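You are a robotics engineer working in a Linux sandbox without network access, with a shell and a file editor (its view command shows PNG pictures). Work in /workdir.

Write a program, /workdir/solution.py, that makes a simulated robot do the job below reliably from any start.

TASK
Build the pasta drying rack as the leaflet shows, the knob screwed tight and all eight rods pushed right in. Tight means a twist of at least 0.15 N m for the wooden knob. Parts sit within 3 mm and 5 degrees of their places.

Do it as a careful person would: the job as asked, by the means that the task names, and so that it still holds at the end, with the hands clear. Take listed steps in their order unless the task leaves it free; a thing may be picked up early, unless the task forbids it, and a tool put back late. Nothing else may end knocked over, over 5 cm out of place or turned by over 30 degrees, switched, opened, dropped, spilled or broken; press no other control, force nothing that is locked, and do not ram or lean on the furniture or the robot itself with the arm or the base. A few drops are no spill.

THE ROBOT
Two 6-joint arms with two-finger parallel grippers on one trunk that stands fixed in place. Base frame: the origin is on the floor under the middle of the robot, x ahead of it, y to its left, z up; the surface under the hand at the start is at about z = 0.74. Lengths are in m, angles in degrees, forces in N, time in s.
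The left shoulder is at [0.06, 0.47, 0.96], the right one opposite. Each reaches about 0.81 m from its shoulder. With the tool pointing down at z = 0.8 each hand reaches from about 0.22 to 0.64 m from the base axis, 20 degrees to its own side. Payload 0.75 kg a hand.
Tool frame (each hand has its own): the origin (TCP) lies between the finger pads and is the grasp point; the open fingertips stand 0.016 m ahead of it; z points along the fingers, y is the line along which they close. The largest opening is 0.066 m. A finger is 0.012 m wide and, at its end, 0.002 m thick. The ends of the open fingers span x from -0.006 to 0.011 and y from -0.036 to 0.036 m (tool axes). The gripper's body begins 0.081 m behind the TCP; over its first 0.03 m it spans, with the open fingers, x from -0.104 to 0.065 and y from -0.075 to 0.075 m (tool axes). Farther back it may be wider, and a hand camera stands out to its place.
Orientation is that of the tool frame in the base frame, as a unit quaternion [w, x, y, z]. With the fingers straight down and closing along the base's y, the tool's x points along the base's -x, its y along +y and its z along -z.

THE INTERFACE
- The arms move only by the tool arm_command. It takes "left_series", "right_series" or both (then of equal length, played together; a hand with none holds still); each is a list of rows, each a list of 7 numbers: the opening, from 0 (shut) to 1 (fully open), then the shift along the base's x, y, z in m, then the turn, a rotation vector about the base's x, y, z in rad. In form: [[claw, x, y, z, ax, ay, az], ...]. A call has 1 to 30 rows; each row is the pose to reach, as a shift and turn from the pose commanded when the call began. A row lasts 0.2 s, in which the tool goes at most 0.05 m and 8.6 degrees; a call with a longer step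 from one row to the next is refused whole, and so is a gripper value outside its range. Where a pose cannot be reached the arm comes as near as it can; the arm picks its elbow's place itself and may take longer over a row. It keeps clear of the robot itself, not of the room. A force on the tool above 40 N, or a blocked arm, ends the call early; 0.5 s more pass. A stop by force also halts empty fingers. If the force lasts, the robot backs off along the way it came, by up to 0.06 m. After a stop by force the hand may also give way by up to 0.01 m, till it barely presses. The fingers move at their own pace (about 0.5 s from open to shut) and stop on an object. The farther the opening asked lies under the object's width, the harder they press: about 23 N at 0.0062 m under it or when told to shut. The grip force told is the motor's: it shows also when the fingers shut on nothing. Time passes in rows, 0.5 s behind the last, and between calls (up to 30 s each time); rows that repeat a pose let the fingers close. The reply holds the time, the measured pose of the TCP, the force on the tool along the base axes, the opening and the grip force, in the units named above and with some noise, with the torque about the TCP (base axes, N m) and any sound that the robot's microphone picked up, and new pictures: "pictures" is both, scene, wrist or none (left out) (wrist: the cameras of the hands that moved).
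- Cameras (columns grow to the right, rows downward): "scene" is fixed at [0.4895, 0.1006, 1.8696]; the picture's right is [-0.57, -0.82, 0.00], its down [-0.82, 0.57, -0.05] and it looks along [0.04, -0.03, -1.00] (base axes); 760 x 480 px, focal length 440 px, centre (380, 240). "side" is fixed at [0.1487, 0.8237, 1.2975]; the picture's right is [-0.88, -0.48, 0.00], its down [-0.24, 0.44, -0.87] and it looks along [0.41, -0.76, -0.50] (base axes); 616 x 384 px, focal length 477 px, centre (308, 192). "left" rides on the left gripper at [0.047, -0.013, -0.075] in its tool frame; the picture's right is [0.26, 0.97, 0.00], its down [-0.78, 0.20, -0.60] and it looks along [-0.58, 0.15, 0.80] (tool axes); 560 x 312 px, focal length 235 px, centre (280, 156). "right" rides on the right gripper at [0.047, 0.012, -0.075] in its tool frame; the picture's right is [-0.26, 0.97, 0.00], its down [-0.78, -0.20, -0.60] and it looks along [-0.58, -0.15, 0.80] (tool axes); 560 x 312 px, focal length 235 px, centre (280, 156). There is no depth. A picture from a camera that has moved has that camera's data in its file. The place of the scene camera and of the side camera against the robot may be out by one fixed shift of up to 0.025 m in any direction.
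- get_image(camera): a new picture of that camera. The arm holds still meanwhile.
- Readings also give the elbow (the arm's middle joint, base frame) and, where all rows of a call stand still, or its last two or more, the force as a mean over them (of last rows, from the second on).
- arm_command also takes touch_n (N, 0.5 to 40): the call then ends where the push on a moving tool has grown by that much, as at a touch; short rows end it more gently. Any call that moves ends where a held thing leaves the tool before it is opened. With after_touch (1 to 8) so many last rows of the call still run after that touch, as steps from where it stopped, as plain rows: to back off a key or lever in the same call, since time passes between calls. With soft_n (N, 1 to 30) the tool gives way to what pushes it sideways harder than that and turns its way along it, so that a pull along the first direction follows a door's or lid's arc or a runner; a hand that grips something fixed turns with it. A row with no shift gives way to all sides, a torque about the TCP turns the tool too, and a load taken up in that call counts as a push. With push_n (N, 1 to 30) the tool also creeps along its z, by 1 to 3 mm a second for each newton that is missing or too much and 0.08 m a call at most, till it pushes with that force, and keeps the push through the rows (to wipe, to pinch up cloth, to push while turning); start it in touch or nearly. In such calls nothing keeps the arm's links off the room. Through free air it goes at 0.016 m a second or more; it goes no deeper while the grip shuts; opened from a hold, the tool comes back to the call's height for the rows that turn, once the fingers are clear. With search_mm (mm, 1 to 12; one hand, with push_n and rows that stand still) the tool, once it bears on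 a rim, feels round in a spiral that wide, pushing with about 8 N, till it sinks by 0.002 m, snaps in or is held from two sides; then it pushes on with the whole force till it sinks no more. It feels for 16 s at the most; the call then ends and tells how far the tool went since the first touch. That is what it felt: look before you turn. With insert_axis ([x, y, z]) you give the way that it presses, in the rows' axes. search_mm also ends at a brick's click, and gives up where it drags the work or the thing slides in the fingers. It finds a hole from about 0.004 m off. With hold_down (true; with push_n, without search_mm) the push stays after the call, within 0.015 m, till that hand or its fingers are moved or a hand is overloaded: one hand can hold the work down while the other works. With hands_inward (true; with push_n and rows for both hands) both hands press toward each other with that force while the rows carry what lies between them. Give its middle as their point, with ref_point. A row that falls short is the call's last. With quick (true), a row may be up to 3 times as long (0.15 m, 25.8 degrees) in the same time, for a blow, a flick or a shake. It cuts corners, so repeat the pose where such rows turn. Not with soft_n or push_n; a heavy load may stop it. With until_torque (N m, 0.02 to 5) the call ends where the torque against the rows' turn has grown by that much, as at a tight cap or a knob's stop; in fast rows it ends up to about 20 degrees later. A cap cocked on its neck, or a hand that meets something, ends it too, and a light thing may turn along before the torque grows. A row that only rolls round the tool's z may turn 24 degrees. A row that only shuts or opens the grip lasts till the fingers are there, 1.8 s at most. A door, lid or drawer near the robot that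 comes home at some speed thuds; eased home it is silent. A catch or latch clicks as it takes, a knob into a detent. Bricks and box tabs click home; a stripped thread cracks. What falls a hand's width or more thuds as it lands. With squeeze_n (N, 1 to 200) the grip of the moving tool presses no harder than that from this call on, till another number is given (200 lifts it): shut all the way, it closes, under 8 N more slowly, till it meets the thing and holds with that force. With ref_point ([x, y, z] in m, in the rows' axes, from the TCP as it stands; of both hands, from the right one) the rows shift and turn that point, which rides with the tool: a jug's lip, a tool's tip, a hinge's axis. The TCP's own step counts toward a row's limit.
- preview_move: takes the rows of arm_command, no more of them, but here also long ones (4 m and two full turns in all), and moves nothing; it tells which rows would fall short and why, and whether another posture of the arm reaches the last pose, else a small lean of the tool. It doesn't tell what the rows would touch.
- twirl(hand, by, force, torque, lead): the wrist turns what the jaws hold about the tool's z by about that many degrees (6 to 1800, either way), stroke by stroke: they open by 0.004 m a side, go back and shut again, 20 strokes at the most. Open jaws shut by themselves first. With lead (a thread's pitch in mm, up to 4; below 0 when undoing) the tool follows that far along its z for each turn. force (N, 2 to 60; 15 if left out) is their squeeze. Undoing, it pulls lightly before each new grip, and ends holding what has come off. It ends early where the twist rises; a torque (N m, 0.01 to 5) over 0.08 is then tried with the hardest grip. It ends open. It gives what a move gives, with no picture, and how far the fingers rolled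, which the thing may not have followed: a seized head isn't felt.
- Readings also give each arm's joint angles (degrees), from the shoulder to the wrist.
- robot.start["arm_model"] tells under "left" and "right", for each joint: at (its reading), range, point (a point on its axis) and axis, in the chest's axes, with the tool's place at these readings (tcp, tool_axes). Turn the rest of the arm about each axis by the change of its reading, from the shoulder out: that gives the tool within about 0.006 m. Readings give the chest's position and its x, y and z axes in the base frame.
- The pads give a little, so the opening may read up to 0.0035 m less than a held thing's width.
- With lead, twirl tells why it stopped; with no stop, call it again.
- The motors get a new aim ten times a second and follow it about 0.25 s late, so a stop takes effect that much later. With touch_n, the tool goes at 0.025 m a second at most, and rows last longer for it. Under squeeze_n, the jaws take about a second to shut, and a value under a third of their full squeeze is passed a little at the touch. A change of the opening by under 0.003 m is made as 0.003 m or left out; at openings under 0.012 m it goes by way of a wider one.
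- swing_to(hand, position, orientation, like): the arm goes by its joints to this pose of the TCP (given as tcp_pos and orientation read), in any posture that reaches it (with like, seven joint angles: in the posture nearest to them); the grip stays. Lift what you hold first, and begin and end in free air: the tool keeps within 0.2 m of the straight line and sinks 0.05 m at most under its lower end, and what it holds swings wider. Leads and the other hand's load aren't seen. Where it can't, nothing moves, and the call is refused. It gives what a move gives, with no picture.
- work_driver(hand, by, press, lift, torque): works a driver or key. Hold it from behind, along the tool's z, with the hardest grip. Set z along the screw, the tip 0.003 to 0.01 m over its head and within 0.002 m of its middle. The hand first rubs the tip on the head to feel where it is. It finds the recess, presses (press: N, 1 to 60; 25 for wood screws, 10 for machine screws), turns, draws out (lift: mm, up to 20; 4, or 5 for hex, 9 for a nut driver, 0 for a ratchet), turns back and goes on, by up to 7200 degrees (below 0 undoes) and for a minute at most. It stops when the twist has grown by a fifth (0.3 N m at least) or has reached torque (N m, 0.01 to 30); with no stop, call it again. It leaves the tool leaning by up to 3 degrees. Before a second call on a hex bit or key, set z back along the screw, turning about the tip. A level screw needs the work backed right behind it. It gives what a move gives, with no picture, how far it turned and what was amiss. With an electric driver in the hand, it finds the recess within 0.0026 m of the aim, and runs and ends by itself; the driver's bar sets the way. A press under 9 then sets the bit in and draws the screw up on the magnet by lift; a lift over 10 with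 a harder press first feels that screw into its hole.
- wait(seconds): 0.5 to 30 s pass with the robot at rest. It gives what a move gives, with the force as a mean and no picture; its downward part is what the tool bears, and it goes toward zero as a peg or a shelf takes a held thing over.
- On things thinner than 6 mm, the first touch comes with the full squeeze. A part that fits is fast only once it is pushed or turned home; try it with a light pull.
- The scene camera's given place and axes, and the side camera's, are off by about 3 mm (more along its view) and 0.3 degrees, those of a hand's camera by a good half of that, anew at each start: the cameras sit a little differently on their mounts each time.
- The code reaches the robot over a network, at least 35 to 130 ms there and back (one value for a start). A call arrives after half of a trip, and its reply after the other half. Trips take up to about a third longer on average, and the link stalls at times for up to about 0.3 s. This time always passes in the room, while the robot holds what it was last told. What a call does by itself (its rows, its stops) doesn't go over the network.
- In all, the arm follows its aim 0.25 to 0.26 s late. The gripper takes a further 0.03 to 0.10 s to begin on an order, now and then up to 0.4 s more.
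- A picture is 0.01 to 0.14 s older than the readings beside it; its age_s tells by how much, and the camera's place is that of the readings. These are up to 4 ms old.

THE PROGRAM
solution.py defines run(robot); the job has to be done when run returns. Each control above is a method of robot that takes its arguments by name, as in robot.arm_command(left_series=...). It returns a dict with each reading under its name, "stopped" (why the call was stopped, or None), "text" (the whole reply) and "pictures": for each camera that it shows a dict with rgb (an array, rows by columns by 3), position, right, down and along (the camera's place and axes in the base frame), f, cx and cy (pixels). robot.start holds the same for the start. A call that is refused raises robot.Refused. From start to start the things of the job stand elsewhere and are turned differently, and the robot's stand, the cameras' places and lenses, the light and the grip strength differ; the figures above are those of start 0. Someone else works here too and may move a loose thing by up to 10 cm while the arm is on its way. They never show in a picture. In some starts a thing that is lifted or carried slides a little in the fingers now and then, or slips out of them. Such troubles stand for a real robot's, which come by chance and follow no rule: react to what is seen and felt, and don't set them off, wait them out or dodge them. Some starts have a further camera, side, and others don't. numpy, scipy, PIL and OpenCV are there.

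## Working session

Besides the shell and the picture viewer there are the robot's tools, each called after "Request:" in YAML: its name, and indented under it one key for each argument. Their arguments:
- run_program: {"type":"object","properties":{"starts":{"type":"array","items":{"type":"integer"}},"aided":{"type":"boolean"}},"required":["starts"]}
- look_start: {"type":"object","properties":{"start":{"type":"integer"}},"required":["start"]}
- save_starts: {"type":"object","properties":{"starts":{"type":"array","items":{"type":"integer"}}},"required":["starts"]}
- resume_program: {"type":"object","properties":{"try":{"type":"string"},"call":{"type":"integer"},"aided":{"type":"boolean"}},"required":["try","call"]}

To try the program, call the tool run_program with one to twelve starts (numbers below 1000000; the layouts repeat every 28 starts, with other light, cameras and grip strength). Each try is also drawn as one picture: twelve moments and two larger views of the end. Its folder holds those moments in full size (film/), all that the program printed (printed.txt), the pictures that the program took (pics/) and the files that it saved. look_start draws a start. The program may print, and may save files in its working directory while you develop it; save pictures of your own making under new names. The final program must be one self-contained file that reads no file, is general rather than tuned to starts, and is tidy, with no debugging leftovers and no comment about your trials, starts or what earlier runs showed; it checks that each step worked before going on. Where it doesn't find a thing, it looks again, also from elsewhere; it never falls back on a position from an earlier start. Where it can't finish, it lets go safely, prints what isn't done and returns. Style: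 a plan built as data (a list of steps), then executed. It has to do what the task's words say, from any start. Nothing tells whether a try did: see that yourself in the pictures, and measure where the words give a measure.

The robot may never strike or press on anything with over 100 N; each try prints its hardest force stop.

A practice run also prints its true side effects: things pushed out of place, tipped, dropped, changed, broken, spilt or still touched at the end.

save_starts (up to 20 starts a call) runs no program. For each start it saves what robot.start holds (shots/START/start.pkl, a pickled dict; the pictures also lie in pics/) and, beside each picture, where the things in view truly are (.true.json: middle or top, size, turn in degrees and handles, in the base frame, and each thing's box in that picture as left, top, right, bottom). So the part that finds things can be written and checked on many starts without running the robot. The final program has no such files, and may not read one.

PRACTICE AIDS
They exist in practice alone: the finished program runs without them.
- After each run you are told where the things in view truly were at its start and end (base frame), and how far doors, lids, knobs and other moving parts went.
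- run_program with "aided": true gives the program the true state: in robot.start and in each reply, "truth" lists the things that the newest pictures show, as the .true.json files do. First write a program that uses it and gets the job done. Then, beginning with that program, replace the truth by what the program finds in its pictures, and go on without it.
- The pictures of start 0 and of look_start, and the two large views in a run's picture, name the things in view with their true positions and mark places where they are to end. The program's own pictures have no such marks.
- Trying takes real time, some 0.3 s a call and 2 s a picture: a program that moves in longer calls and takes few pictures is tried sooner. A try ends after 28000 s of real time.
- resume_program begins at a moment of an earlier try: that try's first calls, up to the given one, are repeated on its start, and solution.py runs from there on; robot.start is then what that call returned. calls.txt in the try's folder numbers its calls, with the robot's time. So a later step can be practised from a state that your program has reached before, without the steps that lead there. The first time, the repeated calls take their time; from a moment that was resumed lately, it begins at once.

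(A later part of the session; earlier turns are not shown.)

```bash
cd /workdir; cat dev/src/70_rack.py dev/src/90_run.py; cat dev/src/40_world.py
```

```text
# ---------------------------------------------------------------- the steps of the job

KNOB_REACH = 0.492
KNOB_LOOSE, KNOB_TIGHT = 0.2445, 0.239
LEVELS = {"pale hub": POST_SHOULDER, "spacer": POST_SHOULDER + HUB_HEIGHT, "dark hub": POST_SHOULDER + HUB_HEIGHT + SPACER_HEIGHT}
TWIST_SOUGHT, TWIST_ENOUGH = 0.28, 0.21
HUBS = ("pale hub", "dark hub")
SMALL_PARTS = ("pale hub", "dark hub", "spacer", "knob")


def symmetries(kind):
    """The poses, in its own axes, in which a part takes up the same room."""
    turns = [Pose(R=rz(angle * DEG)) for angle in range(0, 360, 30 if kind in ("rod", "knob") else 90)]
    if kind in ("post", "knob"):
        return turns
    flip = Pose((0, 0, 2 * GRIP_POINTS[kind][0] * (kind != "rod")), rx(np.pi))
    return turns + [each @ flip for each in turns]


class Rack:
    """What it takes to build the rack."""

    def __init__(self, world):
        self.world, self.hands, self.lookout = world, Hands(world), Lookout(world)

    def survey(self):
        self.lookout.survey()

    def drags(self):
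        """Ways (cost, points, small parts in the way, boxes swept) for the foot to come within the knob's reach."""
        world, foot = self.world, self.world.things["foot"]
        others = [thing for thing in world.things.values() if thing is not foot]
        boxes = [(thing, at, half) for thing in others for at, half in placed(thing.pose, thing.shape.bulk)]
        owners, boxes = np.array([box[0].name for box in boxes]), stacked([box[1:] for box in boxes])
        small, overhang = np.isin(owners, SMALL_PARTS), FOOT_HALF * np.abs(foot.pose.R[0, :2]).sum()
        for arm, radius, angle in itertools.product(world.arms.values(), (0.475, 0.45), range(36, 70, 3)):
            goal = arm.chain.shoulder * (1, 1, 0) + radius * rz(-np.sign(arm.chain.shoulder[1]) * angle * DEG)[:, 0] + TABLE * UP
            if goal[0] - overhang < 0.215:
                continue
            cost = ((level_distance(goal, world.other(arm).chain.shoulder) - 0.58) / 0.05) ** 2
            cost += sum((max(0, 0.3 - level_distance(goal, thing.pose.p)) / 0.06) ** 2 for thing in others if thing.kind in ("rest", "holder"))
            crowding = {thing.name for thing in others if thing.name in SMALL_PARTS and level_distance(goal, thing.pose.p) < 0.15}
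            aside = np.cross(UP, unit(goal - foot.pose.p))
            for bend, share in [(0, 0.5), *itertools.product((-0.1, -0.05, 0.05, 0.1), (0.15, 0.5, 0.85))]:
                corners = [foot.pose.p, foot.pose.p + share * (goal - foot.pose.p) + bend * aside, goal]
                points = np.vstack([np.linspace(a, b, 9)[1:] for a, b in zip(corners, corners[1:])])
                swept = [box for point in points for box in placed(Pose(point, foot.pose.R), foot.shape.bulk)]
                gaps = gaps_between(boxes, stacked(swept))
                now = gaps_between(boxes, stacked(placed(foot.pose, foot.shape.bulk)))
                close = gaps < np.minimum(0.022, now - 0.003)
                if not (close & ~small).any():
                    blockers = [thing for thing in others if thing.name in crowding | set(owners[close])]
                    yield cost + 5 * len(blockers) + 15 * abs(bend) + 3 * norm(goal - foot.pose.p), [corners[0], *points[1::2]], blockers, swept

    def bring_foot(self):
        """Slides the foot to where a hand can turn the knob from straight above."""
        world, foot, planner = self.world, self.world.things["foot"], self.hands.planner
        for _ in range(8):
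            self.lookout.review()
            if level_distance(foot.pose.p, world.nearest_arm(foot.pose.p).chain.shoulder) < KNOB_REACH:
                return
            for _, points, blockers, swept in sorted(self.drags(), key=lambda drag: drag[0] + planner.chance()):
                how = planner.drag(foot, points, blockers)
                if how:
                    break
            else:
                raise Trouble("the foot has no way to come within reach")
            note("drag", how[0].name, np.array(points)[:, :2].round(3).tolist(), [b.name for b in blockers])
            if blockers:
                self.hands.shift(blockers[0], blockers[0].pose.p, [(at, half + 0.02) for at, half in swept])
            else:
                self.hands.drag(foot, points, *how)
            for arm in world.arms.values():
                world.park(arm)
        raise Trouble("the foot does not come within reach")

    def joint(self, name):
        """Where the named part goes."""
        things = self.world.things
        post, stack = things["post"], [things[part] for part in reversed(LEVELS) if things[part].seat is not None]
        if name == "post":
            seats = [Pose((0, 0, FOOT_HEIGHT)) @ each for each in symmetries(name)]
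            return Joint(things["foot"], seats, (0, 0, FOOT_HEIGHT), -UP, TENON_LENGTH)
        if name == "knob":
            seats = [Pose((0, 0, KNOB_LOOSE)) @ each for each in symmetries(name)]
            return Joint(post, seats, (0, 0, STUD_TOP), -UP, STUD_TOP - KNOB_LOOSE, 10 * DEG, stack)
        seats = [Pose((0, 0, LEVELS[name]), rz(45 * DEG * (name == "dark hub"))) @ each for each in symmetries(name)]
        return Joint(post, seats, (0, 0, NECK_TOP), -UP, NECK_TOP - LEVELS[name], 40 * DEG,
                     [post] + [thing for thing in stack if thing.name != name])

    def fit_part(self, name):
        if self.world.things[name].carrier is None:
            self.lookout.review()
        self.hands.join([self.world.things[name]], self.joint(name), self.world.arms.values())

    def twist(self, arm):
        return abs(arm.read("moment")[2])

    def stroke(self, arm, end, snug):
        """Turns the held knob towards the wrist's end angle; gives the twists felt in small steps once it is snug."""
        twists, way = [], np.sign(end - arm.aim[5])
        while (end - arm.aim[5]) * way > 5 * DEG:
            if snug:
                arm.roll(arm.aim[5] + way * 4 * DEG, 4 * DEG)
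                twists.append(self.twist(arm))
                if max(twists) > TWIST_SOUGHT or len(twists) > 7 and min(twists[-6:]) > 0.14:
                    break
                snug = len(twists) < 6 or max(twists[-6:]) > 0.14
            else:
                stopped = arm.roll(arm.aim[5] + way * min(50 * DEG, (end - arm.aim[5]) * way), 8 * DEG, until_torque=0.1)
                snug = stopped or self.twist(arm) > 0.15
                note("turn", round(arm.aim[5] / DEG), stopped, self.twist(arm))
        return twists

    def tighten_knob(self):
        world, knob, joint = self.world, self.world.things["knob"], self.joint("knob")
        if knob.carrier is not joint.carrier:
            self.fit_part("knob")
        arm = world.nearest_arm(knob.pose.p)
        begin, end = arm.zero[5] + np.array([-150, 150]) * DEG * arm.chain.sense

        def grip(height=0.0):
            """The wrist wound back, with the fingers round the knob's rim."""
            point = joint.carrier.pose((0, 0, knob.place.p[2] + 0.029 + height))
            q = arm.solve(Pose(point, tool_axes(heading(point - arm.chain.shoulder), 0)))
            return np.r_[q[:5], begin]

        arm.set_opening(0.048)
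        postures = [grip(), np.r_[grip()[:5], 0], np.r_[grip()[:5], np.pi / 2], grip(0.03)]
        self.hands.post_hands(arm, joint, [(knob.shape, knob.pose, joint.opening)], postures)
        twists = []
        for stroke in range(16):
            if not self.hands.watch(arm, knob, joint, (1, 3)) and stroke == 0:
                raise Trouble("the knob is not to be seen on the post")
            arm.settle(arm.tool(grip()), 0.0012, tries=3)
            arm.set_opening(0)
            try:
                if not self.hands.holds(arm, knob):
                    if arm.opening < 0.015:
                        knob.lose()
                    raise Trouble("the fingers did not close on the knob")
                arm.press(arm.target, -2.5 * UP * (knob.place.p[2] > KNOB_LOOSE - 0.002))
                twists = self.stroke(arm, end, bool(twists) and twists[-1] > 0.14)
            finally:
                arm.set_opening(0.048)
            note("stroke", stroke, round(knob.place.p[2] * 1e3, 1), twists, truth_of(world, "knob"), truth_of(world, "foot"))
            knob.seat = Pose((0, 0, max(KNOB_TIGHT, knob.seat.p[2] - 0.0008)), knob.seat.R)
            arm.glide(arm.target.shifted(0.02 * UP))
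            if max(twists, default=0) > TWIST_SOUGHT or len(twists) > 7 and np.median(twists[-4:]) > TWIST_ENOUGH:
                self.hands.watch(arm, knob, joint, (1, 3))
                note("tight", knob.place.p * 1e3)
                if knob.place.p[2] > KNOB_TIGHT + 0.0028:
                    raise Trouble("the knob has seized before it is down")
                return
            arm.roll(begin, 20 * DEG)
        raise Trouble("the knob does not come tight")

    def rod_joint(self, hub, hole):
        mouth = rod_hole(hole)
        seats = [mouth @ Pose((0, 0, ROD_LENGTH / 2 - ROD_DEPTH)) @ each for each in symmetries("rod")]
        witnesses = [hub] + [self.world.things[name] for name in LEVELS if name != hub.name]
        return Joint(hub, seats, mouth.p, -mouth.R[:, 2], ROD_DEPTH, None, witnesses)

    def rod_in(self, hub, hole):
        return next((rod for rod in self.world.all("rod") if rod.carrier is hub
                     and unit(rod.seat.p[:2]) @ rod_hole(hole).R[:2, 2] > 0.9), None)

    def fit_rod(self, name, number):
        """Fills one hole of the hub; the two holes to the left are the left hand's, the others the right's."""
        world, hub = self.world, self.world.things[name]
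        if hub.order is None:
            hub.order = sorted(range(4), key=lambda hole: -(hub.pose @ rod_hole(hole)).p[1])
        rank = (0, 3, 1, 2)[number]
        hole, arm = hub.order[rank], world.arms[HANDS[rank // 2]]
        spare = [rod for rod in world.all("rod") if rod.seat is None and not rod.missing]
        spare.sort(key=lambda rod: (world.nearest_arm(rod.pose.p) is not arm, norm(rod.pose.p - hub.pose.p)))
        rod = self.rod_in(hub, hole)
        self.hands.join([rod] if rod else spare, self.rod_joint(hub, hole), [arm])

    def recover(self):
        """After a mishap: frees the hands from whatever they are at, and finds what was dropped or moved."""
        world = self.world
        for arm in world.arms.values():
            arm.rest()
            for thing in world.held(arm):
                if not self.hands.holds(arm, thing):
                    thing.lose()
            if not world.held(arm):
                arm.set_opening(max(arm.opening, 0.03))
            space = world.space(arm)
            for step in (-0.05 * arm.target.R[:, 2], 0.05 * UP) if space.gap(arm.aim) < 0.01 else ():
                q = arm.posture(arm.target.shifted(step))
                if q is not None and space.gap(q) > space.gap(arm.aim) and np.abs(q - arm.aim).max() < 0.6:
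                    arm.glide(arm.tool(q), 0.006)
                    break
        for arm in world.arms.values():
            world.park(arm)
        self.lookout.review()

    def withdraw(self):
        """Puts down whatever is still held, and takes the hands clear."""
        for arm in self.world.arms.values():
                for thing in self.world.held(arm):
                    self.hands.put_down(arm, thing, thing.pose.p)
            with contextlib.suppress(Trouble):
                self.world.park(arm)


# ---------------------------------------------------------------- the plan

PLAN = [
    ("find the parts", Rack.survey),
    ("bring the foot within reach", Rack.bring_foot),
    ("stand the post in the foot", Rack.fit_part, "post"),
    ("slide the pale hub onto the post", Rack.fit_part, "pale hub"),
    ("slide the spacer onto the post", Rack.fit_part, "spacer"),
    ("slide the dark hub onto the post", Rack.fit_part, "dark hub"),
    ("set the knob on the post", Rack.fit_part, "knob"),
    ("screw the knob tight", Rack.tighten_knob),
    *[(f"push rod {number + 1} into the {hub}", Rack.fit_rod, hub, number)
      for hub in HUBS for number in range(4)],
    *[(f"check rod {number + 1} of the {hub}", Rack.fit_rod, hub, number)
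      for number in (0, 2, 1, 3) for hub in HUBS],
]
ATTEMPTS = 10


def carry_out(rack, action, *arguments):
    """Does one step, with new attempts after mishaps; gives the last trouble if none of them worked."""
    trouble = None
    for attempt in range(ATTEMPTS):
        rack.hands.planner.whim = attempt % 4
        try:
            if trouble and action is not Rack.survey:
                rack.recover()
            action(rack, *arguments)
            return None
        except Exception as error:
            note("TROUBLE", error, "" if isinstance(error, Trouble) else traceback.format_exc())
            trouble = error
    return trouble


def build(rack, plan):
    for index, (title, *step) in enumerate(plan):
        note("STEP", title, rack.world.link.reading["time_s"], round(time.process_time()))
        trouble = carry_out(rack, *step)
        if trouble:
            print(f"Stopped: {trouble}. Not done: " + "; ".join(title for title, *_ in plan[index:]) + ".")
            break
        checkpoint(rack.world, title)
    else:
        print("The rack is built.")
    rack.withdraw()


def run(robot):
    build(Rack(World(Link(robot))), PLAN)


# ---------------------------------------------------------------- what the robot knows of the room

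TABLE = 0.74
FURNITURE = [span((100, 1400), (-1200, 1200), (300, 1000 * TABLE)), span((-300, 190), (-700, 700), (300, 850))]
VIEW_JITTER, VIEW_ERROR = spread(0.6, 0.6, 0.13, 0.13), spread(1.5, 1.5, 0.25, 0.25)
GRIP_DEPTH = 0.008
PLAY = {"post": spread(0.2, 0.4, 0.7, 1.0), "pale hub": spread(0.25, 0.4, 0.5, 1.2), "dark hub": spread(0.25, 0.5, 0.5, 1.2),
        "spacer": spread(0.25, 0.4, 0.5, 1.2), "knob": spread(0.5, 2, 2, 0)}
DROOP = 2.3 * DEG
FAINTNESS = {"knob": 0.13}


def camera_pose(picture):
    U, _, V = np.linalg.svd(np.array([picture["right"], picture["down"], picture["along"]], float).T)
    return Pose(picture["position"], U @ V)


class Thing:
    """A thing on the table, or carried by a hand or another thing, from which its place then counts."""

    def __init__(self, name, place):
        self.name, self.place, self.carrier, self.seat = name, place, None, None
        self.missing, self.tumbled, self.entered, self.order = False, False, False, None
        self.kind = name.rstrip("0123456789 ")
        self.shape = SHAPES[self.kind]

    @property
    def pose(self):
        return self.place if self.carrier is None else self.carrier.pose @ self.place

    @property
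    def arm(self):
        return self.carrier if isinstance(self.carrier, Arm) else None

    def rests_on(self, other):
        return self is other or isinstance(self.carrier, Thing) and self.carrier.rests_on(other)

    def pose_in(self, view):
        return view.tools[self.arm.name] @ self.place if self.arm else self.pose

    def hand_over(self, carrier, seat=None):
        pose = self.pose
        self.carrier, self.seat, self.entered = carrier, seat, False
        self.place = pose if carrier is None else carrier.pose.inv() @ pose

    def lose(self):
        self.hand_over(None)
        self.missing = True

    def freedom(self, wide):
        """The unknown of its place, and how that moves it; 'wide' widens the ways in which it can slide."""
        if self.arm:
            swivel = 2.0 * wide if self.kind == "knob" else 0.7
            slide = 0.05 if self.entered else 1.5 * wide
            unknown = Unknown(np.r_[np.array([slide, 0.5, slide]) / 1000, np.array([swivel, 1.5 * wide, swivel]) * DEG])
            return unknown, carried(self.place.shifted(-GRIP_DEPTH * UP))
        if self.carrier is None:
            height, tip = (2 * wide, 1.5 * wide) if self.tumbled else (0.8, 0.7 if self.kind == "post" else 0.3)
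            spin = min(wide * max(1.0, 0.05 / self.shape.bulk[0][1].max()), 15)
            return Unknown(spread(2 * wide, height, tip, spin)), carried(Pose(R=self.place.R))
        if self.kind == "rod":
            out, down = unit(self.seat.p * (1, 1, 0)), -np.sign(self.carrier.pose.R[2, 2]) * UP
            tip = Pose(self.seat.p - out * ROD_LENGTH / 2, np.c_[down, np.cross(out, down), out])
            unknown = Unknown(np.r_[np.array([0.3, 0.2, 2 * wide]) / 1000, np.array([1.5, 0.7, 0]) * DEG])
            change, resting = carried(tip.inv() @ self.seat), tip @ Pose(R=ry(DROOP)) @ tip.inv() @ self.seat
        else:
            unknown = Unknown(PLAY[self.kind] * ((1, 1, 1, wide, wide, 1) if self.kind == "post" else (1, 1, wide, 1, 1, 1)))
            change, resting = np.eye(6), self.seat
        unknown.expected = np.linalg.solve(change, self.place.step_to(resting))
        return unknown, change


class Shot:
    """A picture with the joint readings of its moment."""

    def __init__(self, world, name, picture):
        self.name, self.picture = name, picture
        self.joints = {hand: arm.read_q() for hand, arm in world.arms.items()}
        self.openings = {hand: arm.opening for hand, arm in world.arms.items()}
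        if name in HANDS:
            chain, q = world.arms[name].chain, self.joints[name]
            tool, read = camera_pose(picture) @ world.told_mounts[name].inv(), chain.pose(q)
            J = chain.jacobian(q, read.p)
            miss = np.r_[tool.p - read.p, rotvec(tool.R @ read.R.T)]
            self.joints[name] = q + J.T @ np.linalg.solve(J @ J.T + 1e-4 * np.eye(6), miss)


class World:
    """Where the cameras and the things are."""

    def __init__(self, link):
        self.link = link
        self.arms = {hand: Arm(link, hand) for hand in HANDS}
        pictures = link.reading["pictures"]
        self.told_mounts = {hand: arm.read_pose().inv() @ camera_pose(pictures[hand]) for hand, arm in self.arms.items()}
        self.mounts = dict(self.told_mounts)
        self.overhead = camera_pose(pictures["scene"])
        self.things = {}

    def all(self, kind):
        return [thing for thing in self.things.values() if thing.kind == kind]

    def nearest_arm(self, point):
        return min(self.arms.values(), key=lambda arm: norm(arm.chain.shoulder - point))

    def other(self, arm):
        return next(other for other in self.arms.values() if other is not arm)

    def held(self, arm):
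        return [thing for thing in self.things.values() if thing.arm is arm]

    def shoot(self, name):
        return Shot(self, name, self.link.call("get_image", camera=name)["pictures"][name])

    def view(self, shot):
        """The shot as the present calibration explains it."""
        joints = {hand: shot.joints[hand] + arm.zero for hand, arm in self.arms.items()}
        tools = {hand: arm.chain.pose(joints[hand]).shifted(arm.shift) for hand, arm in self.arms.items()}
        view = View(shot.picture, tools[shot.name] @ self.mounts[shot.name] if shot.name in HANDS else self.overhead)
        view.name, view.tools, view.joints = shot.name, tools, joints
        for hand, arm in self.arms.items():
            if hand == shot.name:
                view.mask_fingers(tools[hand], shot.openings[hand])
            else:
                view.solids += arm_boxes(arm, joints[hand], shot.openings[hand])
        return view

    def look(self, name):
        return self.view(self.shoot(name))

    def screened(self, view, sought):
        """The view in which all things but the sought ones only hide what is behind them."""
        view = copy.copy(view)
        view.solids = view.solids + [box for thing in self.things.values() if thing not in sought and not thing.missing
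                                     for box in placed(thing.pose_in(view), thing.shape.solids)]
        return view

    def sighting(self, view, camera, guesses):
        return self.screened(view, guesses), camera, [(thing.name, thing.shape, guess) for thing, guess in guesses.items()]

    def locate(self, views, things, wide=1.0):
        """Fits the things to the views, as the first view's arm has it; the fit's 'places' are the result."""
        things = list(things)
        for thing in things:
            if isinstance(thing.carrier, Thing) and thing.carrier not in things:
                things.append(thing.carrier)
        guesses = {thing: Guess(thing.place, terms=[thing.freedom(wide)]) for thing in things}
        for thing, guess in guesses.items():
            guess.parent = guesses.get(thing.carrier)
        sightings = []
        for view in views:
            here = {thing: Guess(thing.place, None, Guess(view.tools[thing.arm.name]), guess.terms) if thing.arm else guess
                    for thing, guess in guesses.items()}
            sightings.append(self.sighting(view, Guess(view.camera, None if view is views[0] else VIEW_ERROR), here))
        fit = Fit(sightings).search()
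        fit.places = {thing: guess.relative() for thing, guess in guesses.items()}
        note("locate", [v.name for v in views], wide, {t.name: (round(fit.match.get(t.name, 0), 2), round(fit.seen.get(t.name, 0)), (g.terms[0][0].value / spread(1, 1, 1, 1)).round(1).tolist()) for t, g in guesses.items()})
        keep_fit(fit, "locate")
        return fit

    def see(self, views, wanted, others=(), wides=(1.0, 4.0)):
        """Updates the things' places from the views; tells whether the wanted ones were found."""
        best, bar = None, 0.0
        for wide in wides:
            fit = self.locate(views, [*wanted, *others], wide)
            matches = [fit.match[thing.name] + FAINTNESS.get(thing.kind, 0) if fit.seen.get(thing.name, 0) > 10 else 0
                       for thing in wanted]
            if min(matches) > 0.5 and sum(matches) > bar:
                best, bar = fit, sum(matches) + 0.08
            if min(matches) > 0.68:
                break
        if best:
            for thing, place in best.places.items():
                if thing in wanted or thing.kind != "rod":
                    thing.place = place
            for view, (_, camera, _) in zip(views, best.sightings):
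                view.camera = camera.pose()
        return best is not None

    def find_ends(self, views, rod):
        """Shifts a rod along its axis if the views clearly show its ends elsewhere."""
        steps = np.arange(-125, 126) / 1000
        evidence = sum(rod_evidence(self.screened(view, [rod]), rod.pose_in(view), steps) for view in views)
        scores = np.convolve(evidence, np.abs(steps[40:-40]) <= ROD_LENGTH / 2, "valid")
        shifts = steps[85:-85]
        gains = scores - scores[shifts == 0] - 50 * np.abs(shifts)
        shift = shifts[gains.argmax()]
        note("ends", rod.name, round(shift * 1e3), round(gains.max(), 1), gains.max() > 2.5 + 280 * abs(shift))
        if gains.max() > 2.5 + 280 * abs(shift):
            rod.place = rod.place @ Pose(shift * UP)

    def gauge(self, views, rod):
        """Updates a rod in its hub from views of the rack; tells whether they show how far it stands out."""
        unknown, change = rod.freedom(3)
        guess = Guess(rod.place, None, Guess(rod.carrier.pose), [(unknown, change)])
        fit = Fit([self.sighting(view, Guess(view.camera), {rod: guess}) for view in views]).search()
        note("gauge", rod.name, round(fit.match.get(rod.name, 0), 2), round(np.sqrt(unknown.doubt[2, 2]) * 1e3, 2), round(norm(guess.relative().p[:2]) * 1e3, 1))
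        keep_fit(fit, "gauge")
        if fit.match.get(rod.name, 0) < 0.5:
            return False
        rod.place = guess.relative()
        return unknown.doubt[2, 2] < 0.00065 ** 2

    def obstacles(self, arm, ignore=(), other_at=None):
        """Boxes round all that the arm has to keep clear of."""
        other = self.other(arm)
        boxes = FURNITURE + [box for thing in self.things.values() if not thing.arm and thing not in ignore
                             for box in placed(thing.pose, thing.shape.bulk)]
        for q in [other.aim] if other_at is None else other_at:
            boxes += [(at, half + 0.006) for at, half in arm_boxes(other, q, other.opening)]
            boxes += [box for thing in self.held(other) for box in placed(other.tool(q) @ thing.place, thing.shape.bulk)]
        return boxes

    def space(self, arm, ignore=(), opening=None, other_at=None):
        load = [box for thing in self.held(arm) if thing not in ignore for box in placed(thing.place, thing.shape.bulk)]
        return Space(arm, arm.opening if opening is None else opening, self.obstacles(arm, ignore, other_at), load)

    def travel(self, arm, q):
        """Moves the arm to the joint angles, and the other arm out of its way first."""
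        if np.abs(q - arm.aim).max() < 0.1 * DEG:
            return
        if self.space(arm).gap(q) < min(0.012, self.space(arm, other_at=[]).gap(q)):
            self.park(self.other(arm))
        try:
            path = self.space(arm).route(arm.aim, q)
        except Trouble:
            self.park(self.other(arm))
            path = self.space(arm).route(arm.aim, q)
        self.space(arm).travel(path)

    def park(self, arm):
        """Draws the arm back to its own side, out of the overhead camera's way."""
        pose = Pose((0.27, arm.chain.shoulder[1] * 1.1, 1.08), tool_axes(-arm.chain.sense * 15 * DEG, 30 * DEG))
        q, space = arm.solve(pose), self.space(arm)
        if np.abs(q - arm.aim).max() > 6 * DEG:
            space.travel(space.route(arm.aim, q))

    def sight(self, arm, point, azimuth, tilt, roll, distance):
        """Takes a picture with the hand's camera from about this direction, or None where the arm has no room."""
        space, side = self.space(arm), arm.chain.sense
        for farther, steeper in itertools.product((0, 0.04, 0.08), (0, 12, 24, 36)):
            R = tool_axes(heading(point - arm.chain.shoulder) + side * azimuth * DEG, (tilt + steeper) * DEG, side * roll * DEG)
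            q = arm.posture(Pose(point - R @ (-0.04, 0, distance + farther), R))
            if space.allows(q) and q[4] > 20 * DEG and space.gap(q) > 0.05:
                self.travel(arm, q)
                return self.shoot(arm.name)
        return None
```

```bash
cd /workdir; cat dev/src/00_base.py dev/src/10_arm.py dev/src/20_shapes.py
```

```text
import contextlib
import copy
import functools
import itertools

import cv2
import numpy as np
from scipy.spatial.transform import Rotation

DEG = np.pi / 180
EX, EY, UP = np.eye(3)
HANDS = ("left", "right")


class Trouble(Exception):
    """A step did not work."""


# ---------------------------------------------------------------- geometry

def rx(a):
    c, s = np.cos(a), np.sin(a)
    return np.array([[1, 0, 0], [0, c, -s], [0, s, c]])


def ry(a):
    c, s = np.cos(a), np.sin(a)
    return np.array([[c, 0, s], [0, 1, 0], [-s, 0, c]])


def rz(a):
    c, s = np.cos(a), np.sin(a)
    return np.array([[c, -s, 0], [s, c, 0], [0, 0, 1]])


def norm(v):
    return float(np.linalg.norm(v))


def unit(v):
    v = np.asarray(v, float)
    return v / np.maximum(np.linalg.norm(v, axis=-1, keepdims=True), 1e-12)


def turn(vector):
    return cv2.Rodrigues(np.asarray(vector, float))[0]


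def rotvec(rot):
    return Rotation.from_matrix(rot).as_rotvec()


def wrap(angle, period=2 * np.pi):
    return (angle + period / 2) % period - period / 2


def heading(v):
    return float(np.arctan2(v[1], v[0]))


def level_distance(a, b):
    return norm((a - b)[:2])


def skew(v):
    return np.array([[0, -v[2], v[1]], [v[2], 0, -v[0]], [-v[1], v[0], 0]])


class Pose:
    """A place p and axes R."""

    def __init__(self, p=(0, 0, 0), R=None):
        self.p = np.array(p, float)
        self.R = np.eye(3) if R is None else np.array(R, float)

    def __matmul__(self, other):
        return Pose(self.p + self.R @ other.p, self.R @ other.R)

    def __call__(self, points):
        return np.asarray(points, float) @ self.R.T + self.p

    def local(self, points):
        return (np.asarray(points, float) - self.p) @ self.R

    def inv(self):
        return Pose(-self.p @ self.R, self.R.T)

    def shifted(self, shift):
        return Pose(self.p + shift, self.R)

    def swung(self, pivot, vector):
        """Turned about the pivot by the rotation vector."""
        return Pose(pivot + turn(vector) @ (self.p - pivot), turn(vector) @ self.R)

    def nudged(self, step):
        """Shifted and turned along its own axes."""
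        return self @ Pose(step[:3], turn(step[3:]))

    def step_to(self, other):
        return np.r_[self.local(other.p), rotvec(self.R.T @ other.R)]

    def towards(self, other, share):
        return self.nudged(self.step_to(other) * share)

    @property
    def yaw(self):
        return heading(self.R[:, 0])

    @property
    def lean(self):
        return float(np.arccos(np.clip(self.R[2, 2], -1, 1)))


def tool_axes(azimuth, tilt, roll=0.0):
    """Fingers tilted from straight down towards the azimuth; roll 0 has the camera below."""
    return rz(azimuth) @ ry(np.pi - tilt) @ rz(roll)


# ---------------------------------------------------------------- the arms

MOVING_JOINTS = [0, 1, 3, 4, 5, 6]
FULL_OPENING = 0.066
STIFFNESS = np.array([160, 265, 300, 70, 130, 20])


class Chain:
    """Kinematics of one arm, from the robot's own arm model."""

    def __init__(self, start, hand):
        model = start["arm_model"][hand]
        points = np.array(model["point"]) + np.round(start["chest position"], 3)
        self.shoulder = points[1]
        self.sense = model["axis"][0][2]
        upper = points[3] - points[1]
        self.upper = norm(upper)
        self.fore = norm(points[5] - points[3])
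        self.hand = norm(np.array(model["tcp"]) - model["point"][5])
        self.crook = np.arcsin(upper[:2] @ rz(self.sense * model["at"][0] * DEG)[:2, 0] / self.upper)
        self.crook -= model["at"][1] * DEG
        self.low, self.high = np.array(model["range"])[MOVING_JOINTS].T * DEG

    def frames(self, q):
        """The tool's pose, a point on each joint's axis, and the axes."""
        waist = rz(self.sense * q[0])
        elbow = self.shoulder + waist @ ry(q[1] + self.crook)[:, 2] * self.upper
        fore = waist @ ry(q[1] + q[2])
        wrist = elbow + fore[:, 2] * self.fore
        rolled = fore @ rz(self.sense * q[3])
        R = rolled @ ry(q[4]) @ rz(self.sense * q[5])
        points = np.array([self.shoulder, self.shoulder, elbow, wrist, wrist, wrist])
        axes = np.array([self.sense * UP, waist[:, 1], waist[:, 1], self.sense * fore[:, 2],
                         rolled[:, 1], self.sense * R[:, 2]])
        return Pose(wrist + R[:, 2] * self.hand, R), points, axes

    def pose(self, q):
        return self.frames(q)[0]

    def jacobian(self, q, point):
        _, points, axes = self.frames(q)
        return np.hstack([np.cross(axes, point - points), axes]).T

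    def posture(self, pose):
        """The joint angles that reach the pose with the elbow up and the wrist bent forward; or None."""
        wrist = pose.p - pose.R[:, 2] * self.hand - self.shoulder
        reach = norm(wrist)
        if not 0.1 < reach < self.upper + self.fore - 0.002:
            return None
        azimuth = heading(wrist)
        slope = np.arccos(wrist[2] / reach)
        upper = slope - np.arccos((self.upper ** 2 + reach ** 2 - self.fore ** 2) / (2 * self.upper * reach))
        fore = slope + np.arccos((self.fore ** 2 + reach ** 2 - self.upper ** 2) / (2 * self.fore * reach))
        M = (rz(azimuth) @ ry(fore)).T @ pose.R
        q = np.array([self.sense * azimuth, upper - self.crook, fore - upper + self.crook,
                      self.sense * np.arctan2(M[1, 2], M[0, 2]), np.arccos(np.clip(M[2, 2], -1, 1)),
                      self.sense * np.arctan2(M[2, 1], -M[2, 0])])
        return q if np.all(q > self.low) and np.all(q < self.high) else None

    def slack(self, q):
        """How far each joint sags under the arm's weight, and half the width of its friction band."""
        pose, points, axes = self.frames(q)
        centres = np.array([0.3 * points[1] + 0.7 * points[2], (points[2] + points[3]) / 2,
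                            points[3] + 0.09 * pose.R[:, 2]])
        weights = np.outer([7.8, 6.9, 8.8], -UP)
        shoulder = np.cross(centres - points[1], weights).sum(0) @ axes[1]
        elbow = np.cross(centres[1:] - points[2], weights[1:]).sum(0) @ axes[2]
        sag = np.array([0, 0.19 * shoulder, 0.09 * elbow, 0, 0.05, 0])
        band = np.array([0.17, 0.6 + 0.08 * abs(shoulder), 0.45, 0.42, 0.25, 0.35])
        return sag * DEG, band * DEG


class Arm:
    """One arm, moved in true coordinates: its joints' zero errors, sag and friction are allowed for."""

    def __init__(self, link, hand):
        self.link, self.name = link, hand
        self.chain = Chain(link.reading, hand)
        self.zero = np.zeros(6)
        self.shift = np.zeros(3)
        self.trim = {1: np.zeros(6), -1: np.zeros(6)}
        self.command = self.read_pose()
        self.grip = 1.0
        self.force = np.zeros(3)
        self.aim = self.q

    def read(self, what):
        return np.array(self.link.reading[f"{self.name}_{what}"], float)

    def read_q(self):
        q = self.read("joint angles")[MOVING_JOINTS] * DEG
        place = self.read("tcp_pos")
        J = self.chain.jacobian(q, place)[:3]
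        return q + J.T @ np.linalg.solve(J @ J.T + 0.01 * np.eye(3), place - self.chain.pose(q).p)

    def read_pose(self):
        return self.chain.pose(self.read_q())

    @property
    def q(self):
        return self.read_q() + self.zero

    @property
    def pose(self):
        return self.tool(self.q)

    @property
    def target(self):
        return self.tool(self.aim)

    @property
    def opening(self):
        return float(self.read("opening"))

    def tool(self, q):
        return self.chain.pose(q).shifted(self.shift)

    def correct(self, errors):
        """Takes in newly found errors of the joints' zeros and of the arm's place."""
        self.zero, self.aim, self.shift = self.zero + errors[:6], self.aim + errors[:6], self.shift + errors[6:]

    def rest(self):
        """Takes where the arm is as where it should be."""
        self.force, self.aim = np.zeros(3), self.q
        pose, like = self.chain.pose(self.lead(self.aim, np.zeros(6))), np.insert(self.read_q() / DEG, 2, 0.0)
        x, y, z, w = Rotation.from_matrix(pose.R).as_quat().tolist()
        try:
            self.link.call("swing_to", hand=self.name, position=pose.p.tolist(), orientation=[w, x, y, z], like=like.tolist())
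            self.command = pose
        except Trouble:
            self.command = self.read_pose()

    def posture(self, pose):
        return self.chain.posture(pose.shifted(-self.shift))

    def solve(self, pose):
        q = self.posture(pose)
        if q is None:
            raise Trouble(f"the {self.name} hand cannot reach there")
        return q

    def lead(self, q, way):
        """The joint command that brings the joints to q when they come in the given directions."""
        sag, band = self.chain.slack(q)
        trim = np.where(way > 0, self.trim[1], np.where(way < 0, self.trim[-1], (self.trim[1] + self.trim[-1]) / 2))
        strain = self.force @ self.chain.jacobian(q, self.chain.pose(q).p)[:3] / STIFFNESS if self.force.any() else 0
        return q - self.zero - sag + way * band + trim + strain

    def send(self, commands, **options):
        """Plays joint commands as rows, in as many calls as they need; tells whether a torque ended them."""
        rows, last = [], self.command
        for pose in map(self.chain.pose, commands):
            step = last.step_to(pose)
            rolling = norm(step[:3]) < 1e-6 and norm(step[3:5]) < 1e-6
            count = int(max(norm(step[:3]) / 0.048, norm(step[3:]) / ((23 if rolling else 8.3) * DEG))) + 1
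            rows += [last.towards(pose, (i + 1) / count) for i in range(count)]
            last = pose
        while rows:
            part, rows = rows[:30], rows[30:]
            series = [[self.grip, *(pose.p - self.command.p), *rotvec(pose.R @ self.command.R.T)] for pose in part]
            stop = self.link.call("arm_command", **{self.name + "_series": np.array(series).tolist()}, **options)["stopped"]
            self.command = part[-1]
            if stop:
                self.rest()
                if "torque" in stop and options:
                    return True
                raise Trouble(f"the {self.name} arm was {stop}")
        return False

    def follow(self, path, free=True):
        """Goes through the true joint angles of the path and comes to rest inside the friction band."""
        commands, way, last = [], np.zeros(6), self.q if free else self.aim
        turned = last
        for q in path:
            ahead = np.where(np.abs(q - last) > 0.03 * DEG, np.sign(q - last), way)
            turned, way, last = np.where(ahead == way, turned, last), ahead, q
            commands.append(self.lead(q, way))
        self.aim = path[-1]
        self.send(commands + commands[-1:] * 2 + [self.lead(self.aim, np.zeros(6))])
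        servo_log(self, path, way, turned, free)
        miss = np.clip(self.aim - self.q, -0.5 * DEG, 0.5 * DEG) * free * (np.abs(self.aim - turned) > 0.7 * DEG)
        for side in (1, -1):
            self.trim[side] = np.clip(self.trim[side] + 0.4 * miss * (way == side), -0.7 * DEG, 0.7 * DEG)

    def line(self, pose, pace):
        """Joint angles along the straight way to the pose."""
        begin = self.target
        step = begin.step_to(pose)
        count = int(max(norm(step[:3]) / pace, norm(step[3:]) / (pace * 5))) + 1
        path = [self.solve(begin.towards(pose, (i + 1) / count)) for i in range(count)]
        if np.abs(np.diff([self.aim] + path, axis=0)).max() > 45 * DEG:
            raise Trouble(f"the {self.name} arm cannot go straight there")
        return path

    def glide(self, pose, pace=0.01):
        self.force = np.zeros(3)
        self.follow(self.line(pose, pace))

    def press(self, pose, force=(0, 0, 0), pace=0.003):
        """Glides while in touch with something, leaning on it with the force."""
        self.force = np.array(force, float)
        self.follow(self.line(pose, pace), free=False)

    def settle(self, pose, within, way=None, point=(0, 0, 0), tries=4):
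        """Comes to the pose along the way, with a new run-up while the tool's point ends too far to the side."""
        level = way is not None and abs(way[2]) < 0.5
        run_up = -0.015 * pose.R[:, 2] if way is None else 0.008 * UP - 0.015 * way
        run_up *= next((share for share in (1, 0.6) if self.posture(pose.shifted(share * run_up)) is not None), 0.3)
        way = pose.R[:, 2] if way is None else way
        for attempt in range(tries):
            if attempt or norm(self.target.p - pose.p) < 0.008:
                if level:
                    self.glide(self.target.shifted(-0.019 * way))
                self.glide(pose.shifted(run_up))
            self.glide(pose, 0.005)
            miss = self.pose(point) - pose(point)
            if norm(np.cross(miss, way)) < within and abs(miss @ way) < 2.5 * within:
                break
        note("settle", attempt, miss * 1e3)

    def roll(self, angle, pace, **options):
        """Turns the last joint alone to the angle; tells whether a torque ended the turn."""
        way = np.r_[np.zeros(5), np.sign(angle - self.aim[5])]
        angles = np.linspace(self.aim[5], angle, int(abs(angle - self.aim[5]) / pace) + 2)[1:]
        path = [np.r_[self.aim[:5], each] for each in angles]
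        self.aim = path[-1]
        return self.send([self.lead(q, way) for q in path], **options)

    def set_opening(self, width):
        self.grip = float(np.clip(width / FULL_OPENING, 0, 1))
        if self.link.call("arm_command", **{self.name + "_series": [[self.grip, 0, 0, 0, 0, 0, 0]] * 2})["stopped"]:
            self.rest()


class Link:
    """The robot, with its newest readings."""

    def __init__(self, robot):
        self.robot = robot
        self.reading = dict(robot.start)

    def call(self, control, **arguments):
        try:
            reply = getattr(self.robot, control)(**arguments)
        except self.robot.Refused as refusal:
            raise Trouble(f"{control} was refused: {refusal}") from None
        self.reading.update(reply)
        return reply


# ---------------------------------------------------------------- what the parts look like

BEVEL = 0.0002


def placed(pose, boxes):
    return [(pose @ at, half) for at, half in boxes]


class Shape:
    """The edges of a thing and boxes round its bulk, in its own axes."""

    def __init__(self):
        self.edges, self.sharp = np.zeros((0, 4, 3)), np.zeros(0, bool)
        self.solids, self.bulk = [], []

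    def line(self, a, b, face, other_face, sharp=True):
        """An edge between two faces; one that is not sharp shows only where it is the outline."""
        self.edges = np.append(self.edges, [[a, b, face, other_face]], 0)
        self.sharp = np.append(self.sharp, sharp)
        return self

    def fill(self, at, half, core=1.0):
        """A box round some of the bulk; its core hides what lies behind it."""
        self.bulk.append((at, np.array(half)))
        self.solids.append((at, np.array(half) * core))
        return self

    def box(self, hx, hy, low, high, at=Pose()):
        self.fill(at @ Pose((0, 0, (low + high) / 2)), (hx, hy, (high - low) / 2))
        hx, hy = hx - BEVEL, hy - BEVEL
        corners = [(hx, hy), (-hx, hy), (-hx, -hy), (hx, -hy)]
        sides = np.array([EY, -EX, -EY, EX]) @ at.R.T
        up = at.R[:, 2]
        for i, (a, b) in enumerate(zip(corners, corners[1:] + corners[:1])):
            self.line(at((*a, high)), at((*b, high)), sides[i], up)
            self.line(at((*a, low)), at((*a, high)), sides[i], sides[i - 1])
            self.line(at((*a, low)), at((*b, low)), sides[i], -up)
        return self

    def rim(self, at, radius, corners):
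        """The mouth of a hole, seen from the side that the z of 'at' points to."""
        angles = (np.arange(corners + 1) + 0.5) * 2 * np.pi / corners
        points = at(np.c_[np.cos(angles), np.sin(angles), 0 * angles] * radius / np.cos(np.pi / corners))
            self.line(a, b, at.R[:, 2], at.R[:, 2])
        return self

    def lathe(self, profile, facets=24):
        """A turned piece, from its radii and heights going up."""
        points = np.array([(0, 0, profile[0][1])] + [(r, 0, z) for r, z in profile] + [(0, 0, profile[-1][1])])
        normals = unit(np.cross(EY, np.diff(points, axis=0)))
        for angle, i in itertools.product(np.arange(facets) * 2 * np.pi / facets, range(1, len(profile) + 1)):
            here, before, between, after = (rz(angle + step * np.pi / facets) for step in (0, -1, 1, 2))
            self.line(here @ points[i], after @ points[i], between @ normals[i - 1], between @ normals[i],
                      sharp=normals[i - 1] @ normals[i] < 0.7)
            if i < len(profile):
                self.line(here @ points[i], here @ points[i + 1], before @ normals[i], between @ normals[i], sharp=False)
        for ((r, low), (s, high)), angle in itertools.product(zip(profile, profile[1:]), np.arange(3) * np.pi / 3):
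            half = np.array([0.87 * min(r, s), 0.5 * min(r, s), (high - low) / 2 + 0.0003])
            self.solids.append((Pose((0, 0, (low + high) / 2), rz(angle)), half))
        radius, low, high = points[:, 0].max(), profile[0][1], profile[-1][1]
        self.bulk.append((Pose((0, 0, (low + high) / 2)), np.array([radius, radius, (high - low) / 2])))
        return self

    def add(self, shape, at):
        self.edges = np.append(self.edges, np.concatenate([at(shape.edges[:, :2]), shape.edges[:, 2:] @ at.R.T], 1), 0)
        self.sharp = np.append(self.sharp, shape.sharp)
        self.solids += placed(at, shape.solids)
        self.bulk += placed(at, shape.bulk)
        return self

    def outline(self, eye, gap):
        """Points on the edges that face the eye, 'gap' radians apart, their directions, and the points per edge."""
        sight = unit(eye - self.edges[:, 0])
        one, other = (sight * self.edges[:, 2]).sum(1), (sight * self.edges[:, 3]).sum(1)
        a, b = self.edges[np.where(self.sharp, np.maximum(one, other) > 0.04, one * other < 0), :2].transpose(1, 0, 2)
        sight = eye - (a + b) / 2
        counts = np.minimum(np.linalg.norm(np.cross(b - a, sight), axis=1) / (sight ** 2).sum(1) / gap, 60)
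        ends = np.cumsum(counts)
        marks = np.arange(0.5, counts.sum())
        edge = np.searchsorted(ends, marks)
        share = (ends[edge] - marks) / counts[edge]
        return b[edge] + (a - b)[edge] * share[:, None], unit(b - a)[edge], np.maximum(counts[edge], 4)


FOOT_HALF, FOOT_HEIGHT, SOCKET_HALF = 0.075, 0.024, 0.0094
POST_HALF, TENON_HALF, TENON_LENGTH, NECK_HALF = 0.012, 0.009, 0.019, 0.007
POST_SHOULDER, NECK_TOP, STUD_TOP, STUD_RADIUS = 0.165, 0.236, 0.251, 0.0024
HOLDER_HALF, HOLDER_HEIGHT = 0.04, 0.03
HUB_HALF, HUB_HEIGHT, BORE_HALF, ROD_HOLE = 0.03, 0.026, 0.0078, 0.0063
SPACER_HALF, SPACER_HEIGHT = 0.014, 0.022
KNOB_PROFILE = [(0.0102, 0), (0.0102, 0.007), (0.0146, 0.012), (0.0159, 0.017), (0.016, 0.0243), (0.0119, 0.031)]
ROD_RADIUS, ROD_LENGTH, ROD_DEPTH, ROD_REST_HEIGHT, ROD_PITCH = 0.006, 0.17, 0.017, 0.02, 0.04
ROD_END = [(ROD_RADIUS, ROD_LENGTH / 2 - 0.003), (ROD_RADIUS - 0.0015, ROD_LENGTH / 2)]


def bored(half, height, bore_turn=0.0):
    shape = Shape().box(half, half, 0, height)
    shape.rim(Pose((0, 0, height), rz(bore_turn)), BORE_HALF, 4)
    return shape.rim(Pose((0, 0, 0), rz(bore_turn) @ rx(np.pi)), BORE_HALF, 4)


def rod_hole(i):
    """The mouth of a hub's i-th hole, with z pointing out of it."""
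    return Pose(R=rz(i * np.pi / 2)) @ Pose((HUB_HALF, 0, HUB_HEIGHT / 2), ry(np.pi / 2))


def hub_shape(bore_turn):
    shape = bored(HUB_HALF, HUB_HEIGHT, bore_turn)
    for i in range(4):
        shape.rim(rod_hole(i), ROD_HOLE, 16)
    return shape


def finger_shape(opening):
    """The finger edges that the hand's own camera sees against the room."""
    shape = Shape()
    lines = np.array([[(5.8, 1.9, 23.2), (12.7, 14.7, -9.2)], [(3.7, 1.65, 20.85), (-1.7, 1.55, 20.55)],
                      [(-3.4, 1.4, 22.2), (-16.1, 4.7, -14.9)]]) / 1000
    for side, (a, b) in itertools.product((1, -1), lines + opening / 2 * EY):
        shape.line(a * (1, side, 1), b * (1, side, 1), -UP, -UP)
    return shape


FINGER_HULLS = [
    np.array([(7, 0.5, 23), (-5.5, 0.5, 23), (7, 3, 23), (-5.5, 3, 23), (20, 27, -40), (20, 5, -40),
              (-24, 6, -40), (-24, 27, -40), (-34, 6, -70), (-34, 27, -70)]) / 1000,
    np.array([(x, y, z) for x, z in ((20, -36), (24.5, -44), (24.5, -51), (21, -58), (15, -70), (0, -70))
              for y in (6, 28)]) / 1000]

SHAPES = {
    "foot": Shape().box(FOOT_HALF, FOOT_HALF, 0, FOOT_HEIGHT).rim(Pose((0, 0, FOOT_HEIGHT)), SOCKET_HALF, 4),
    "holder": Shape().box(HOLDER_HALF, HOLDER_HALF, 0, HOLDER_HEIGHT),
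    "post": Shape().box(TENON_HALF, TENON_HALF, -TENON_LENGTH, 0).box(POST_HALF, POST_HALF, 0, POST_SHOULDER)
                   .box(NECK_HALF, NECK_HALF, POST_SHOULDER, NECK_TOP)
                   .lathe([(STUD_RADIUS, NECK_TOP + 0.002), (STUD_RADIUS, STUD_TOP)], 12),
    "pale hub": hub_shape(0),
    "dark hub": hub_shape(np.pi / 4),
    "spacer": bored(SPACER_HALF, SPACER_HEIGHT),
    "knob": Shape().lathe(KNOB_PROFILE),
    "rod": Shape().lathe([(r, -z) for r, z in ROD_END[::-1]] + ROD_END),
    "leaflet": Shape().box(0.002, 0.21, 0, 0.32, Pose(R=ry(35 * DEG)))
                      .fill(Pose(R=ry(35 * DEG)) @ Pose((0.025, 0, 0.16)), (0.035, 0.218, 0.17), 0.05),
    "rest": Shape().fill(Pose((0, 0, 0.002)), (0.065, 0.08, 0.002))
                   .fill(Pose((0.06, 0, 0.009)), (0.006, 0.08, 0.009), 0.5)
                   .fill(Pose((-0.06, 0, 0.009)), (0.006, 0.08, 0.009), 0.5),
}
IN_HOLDER = Pose((0, 0, HOLDER_HEIGHT))
ON_REST = [Pose((0, (i - 1.5) * ROD_PITCH, ROD_REST_HEIGHT), ry(np.pi / 2)) for i in range(4)]
SHAPES["post in holder"] = Shape().add(SHAPES["holder"], Pose()).add(SHAPES["post"], IN_HOLDER)
SHAPES["rods on rest"] = functools.reduce(lambda shape, at: shape.add(SHAPES["rod"], at), ON_REST, Shape())
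```

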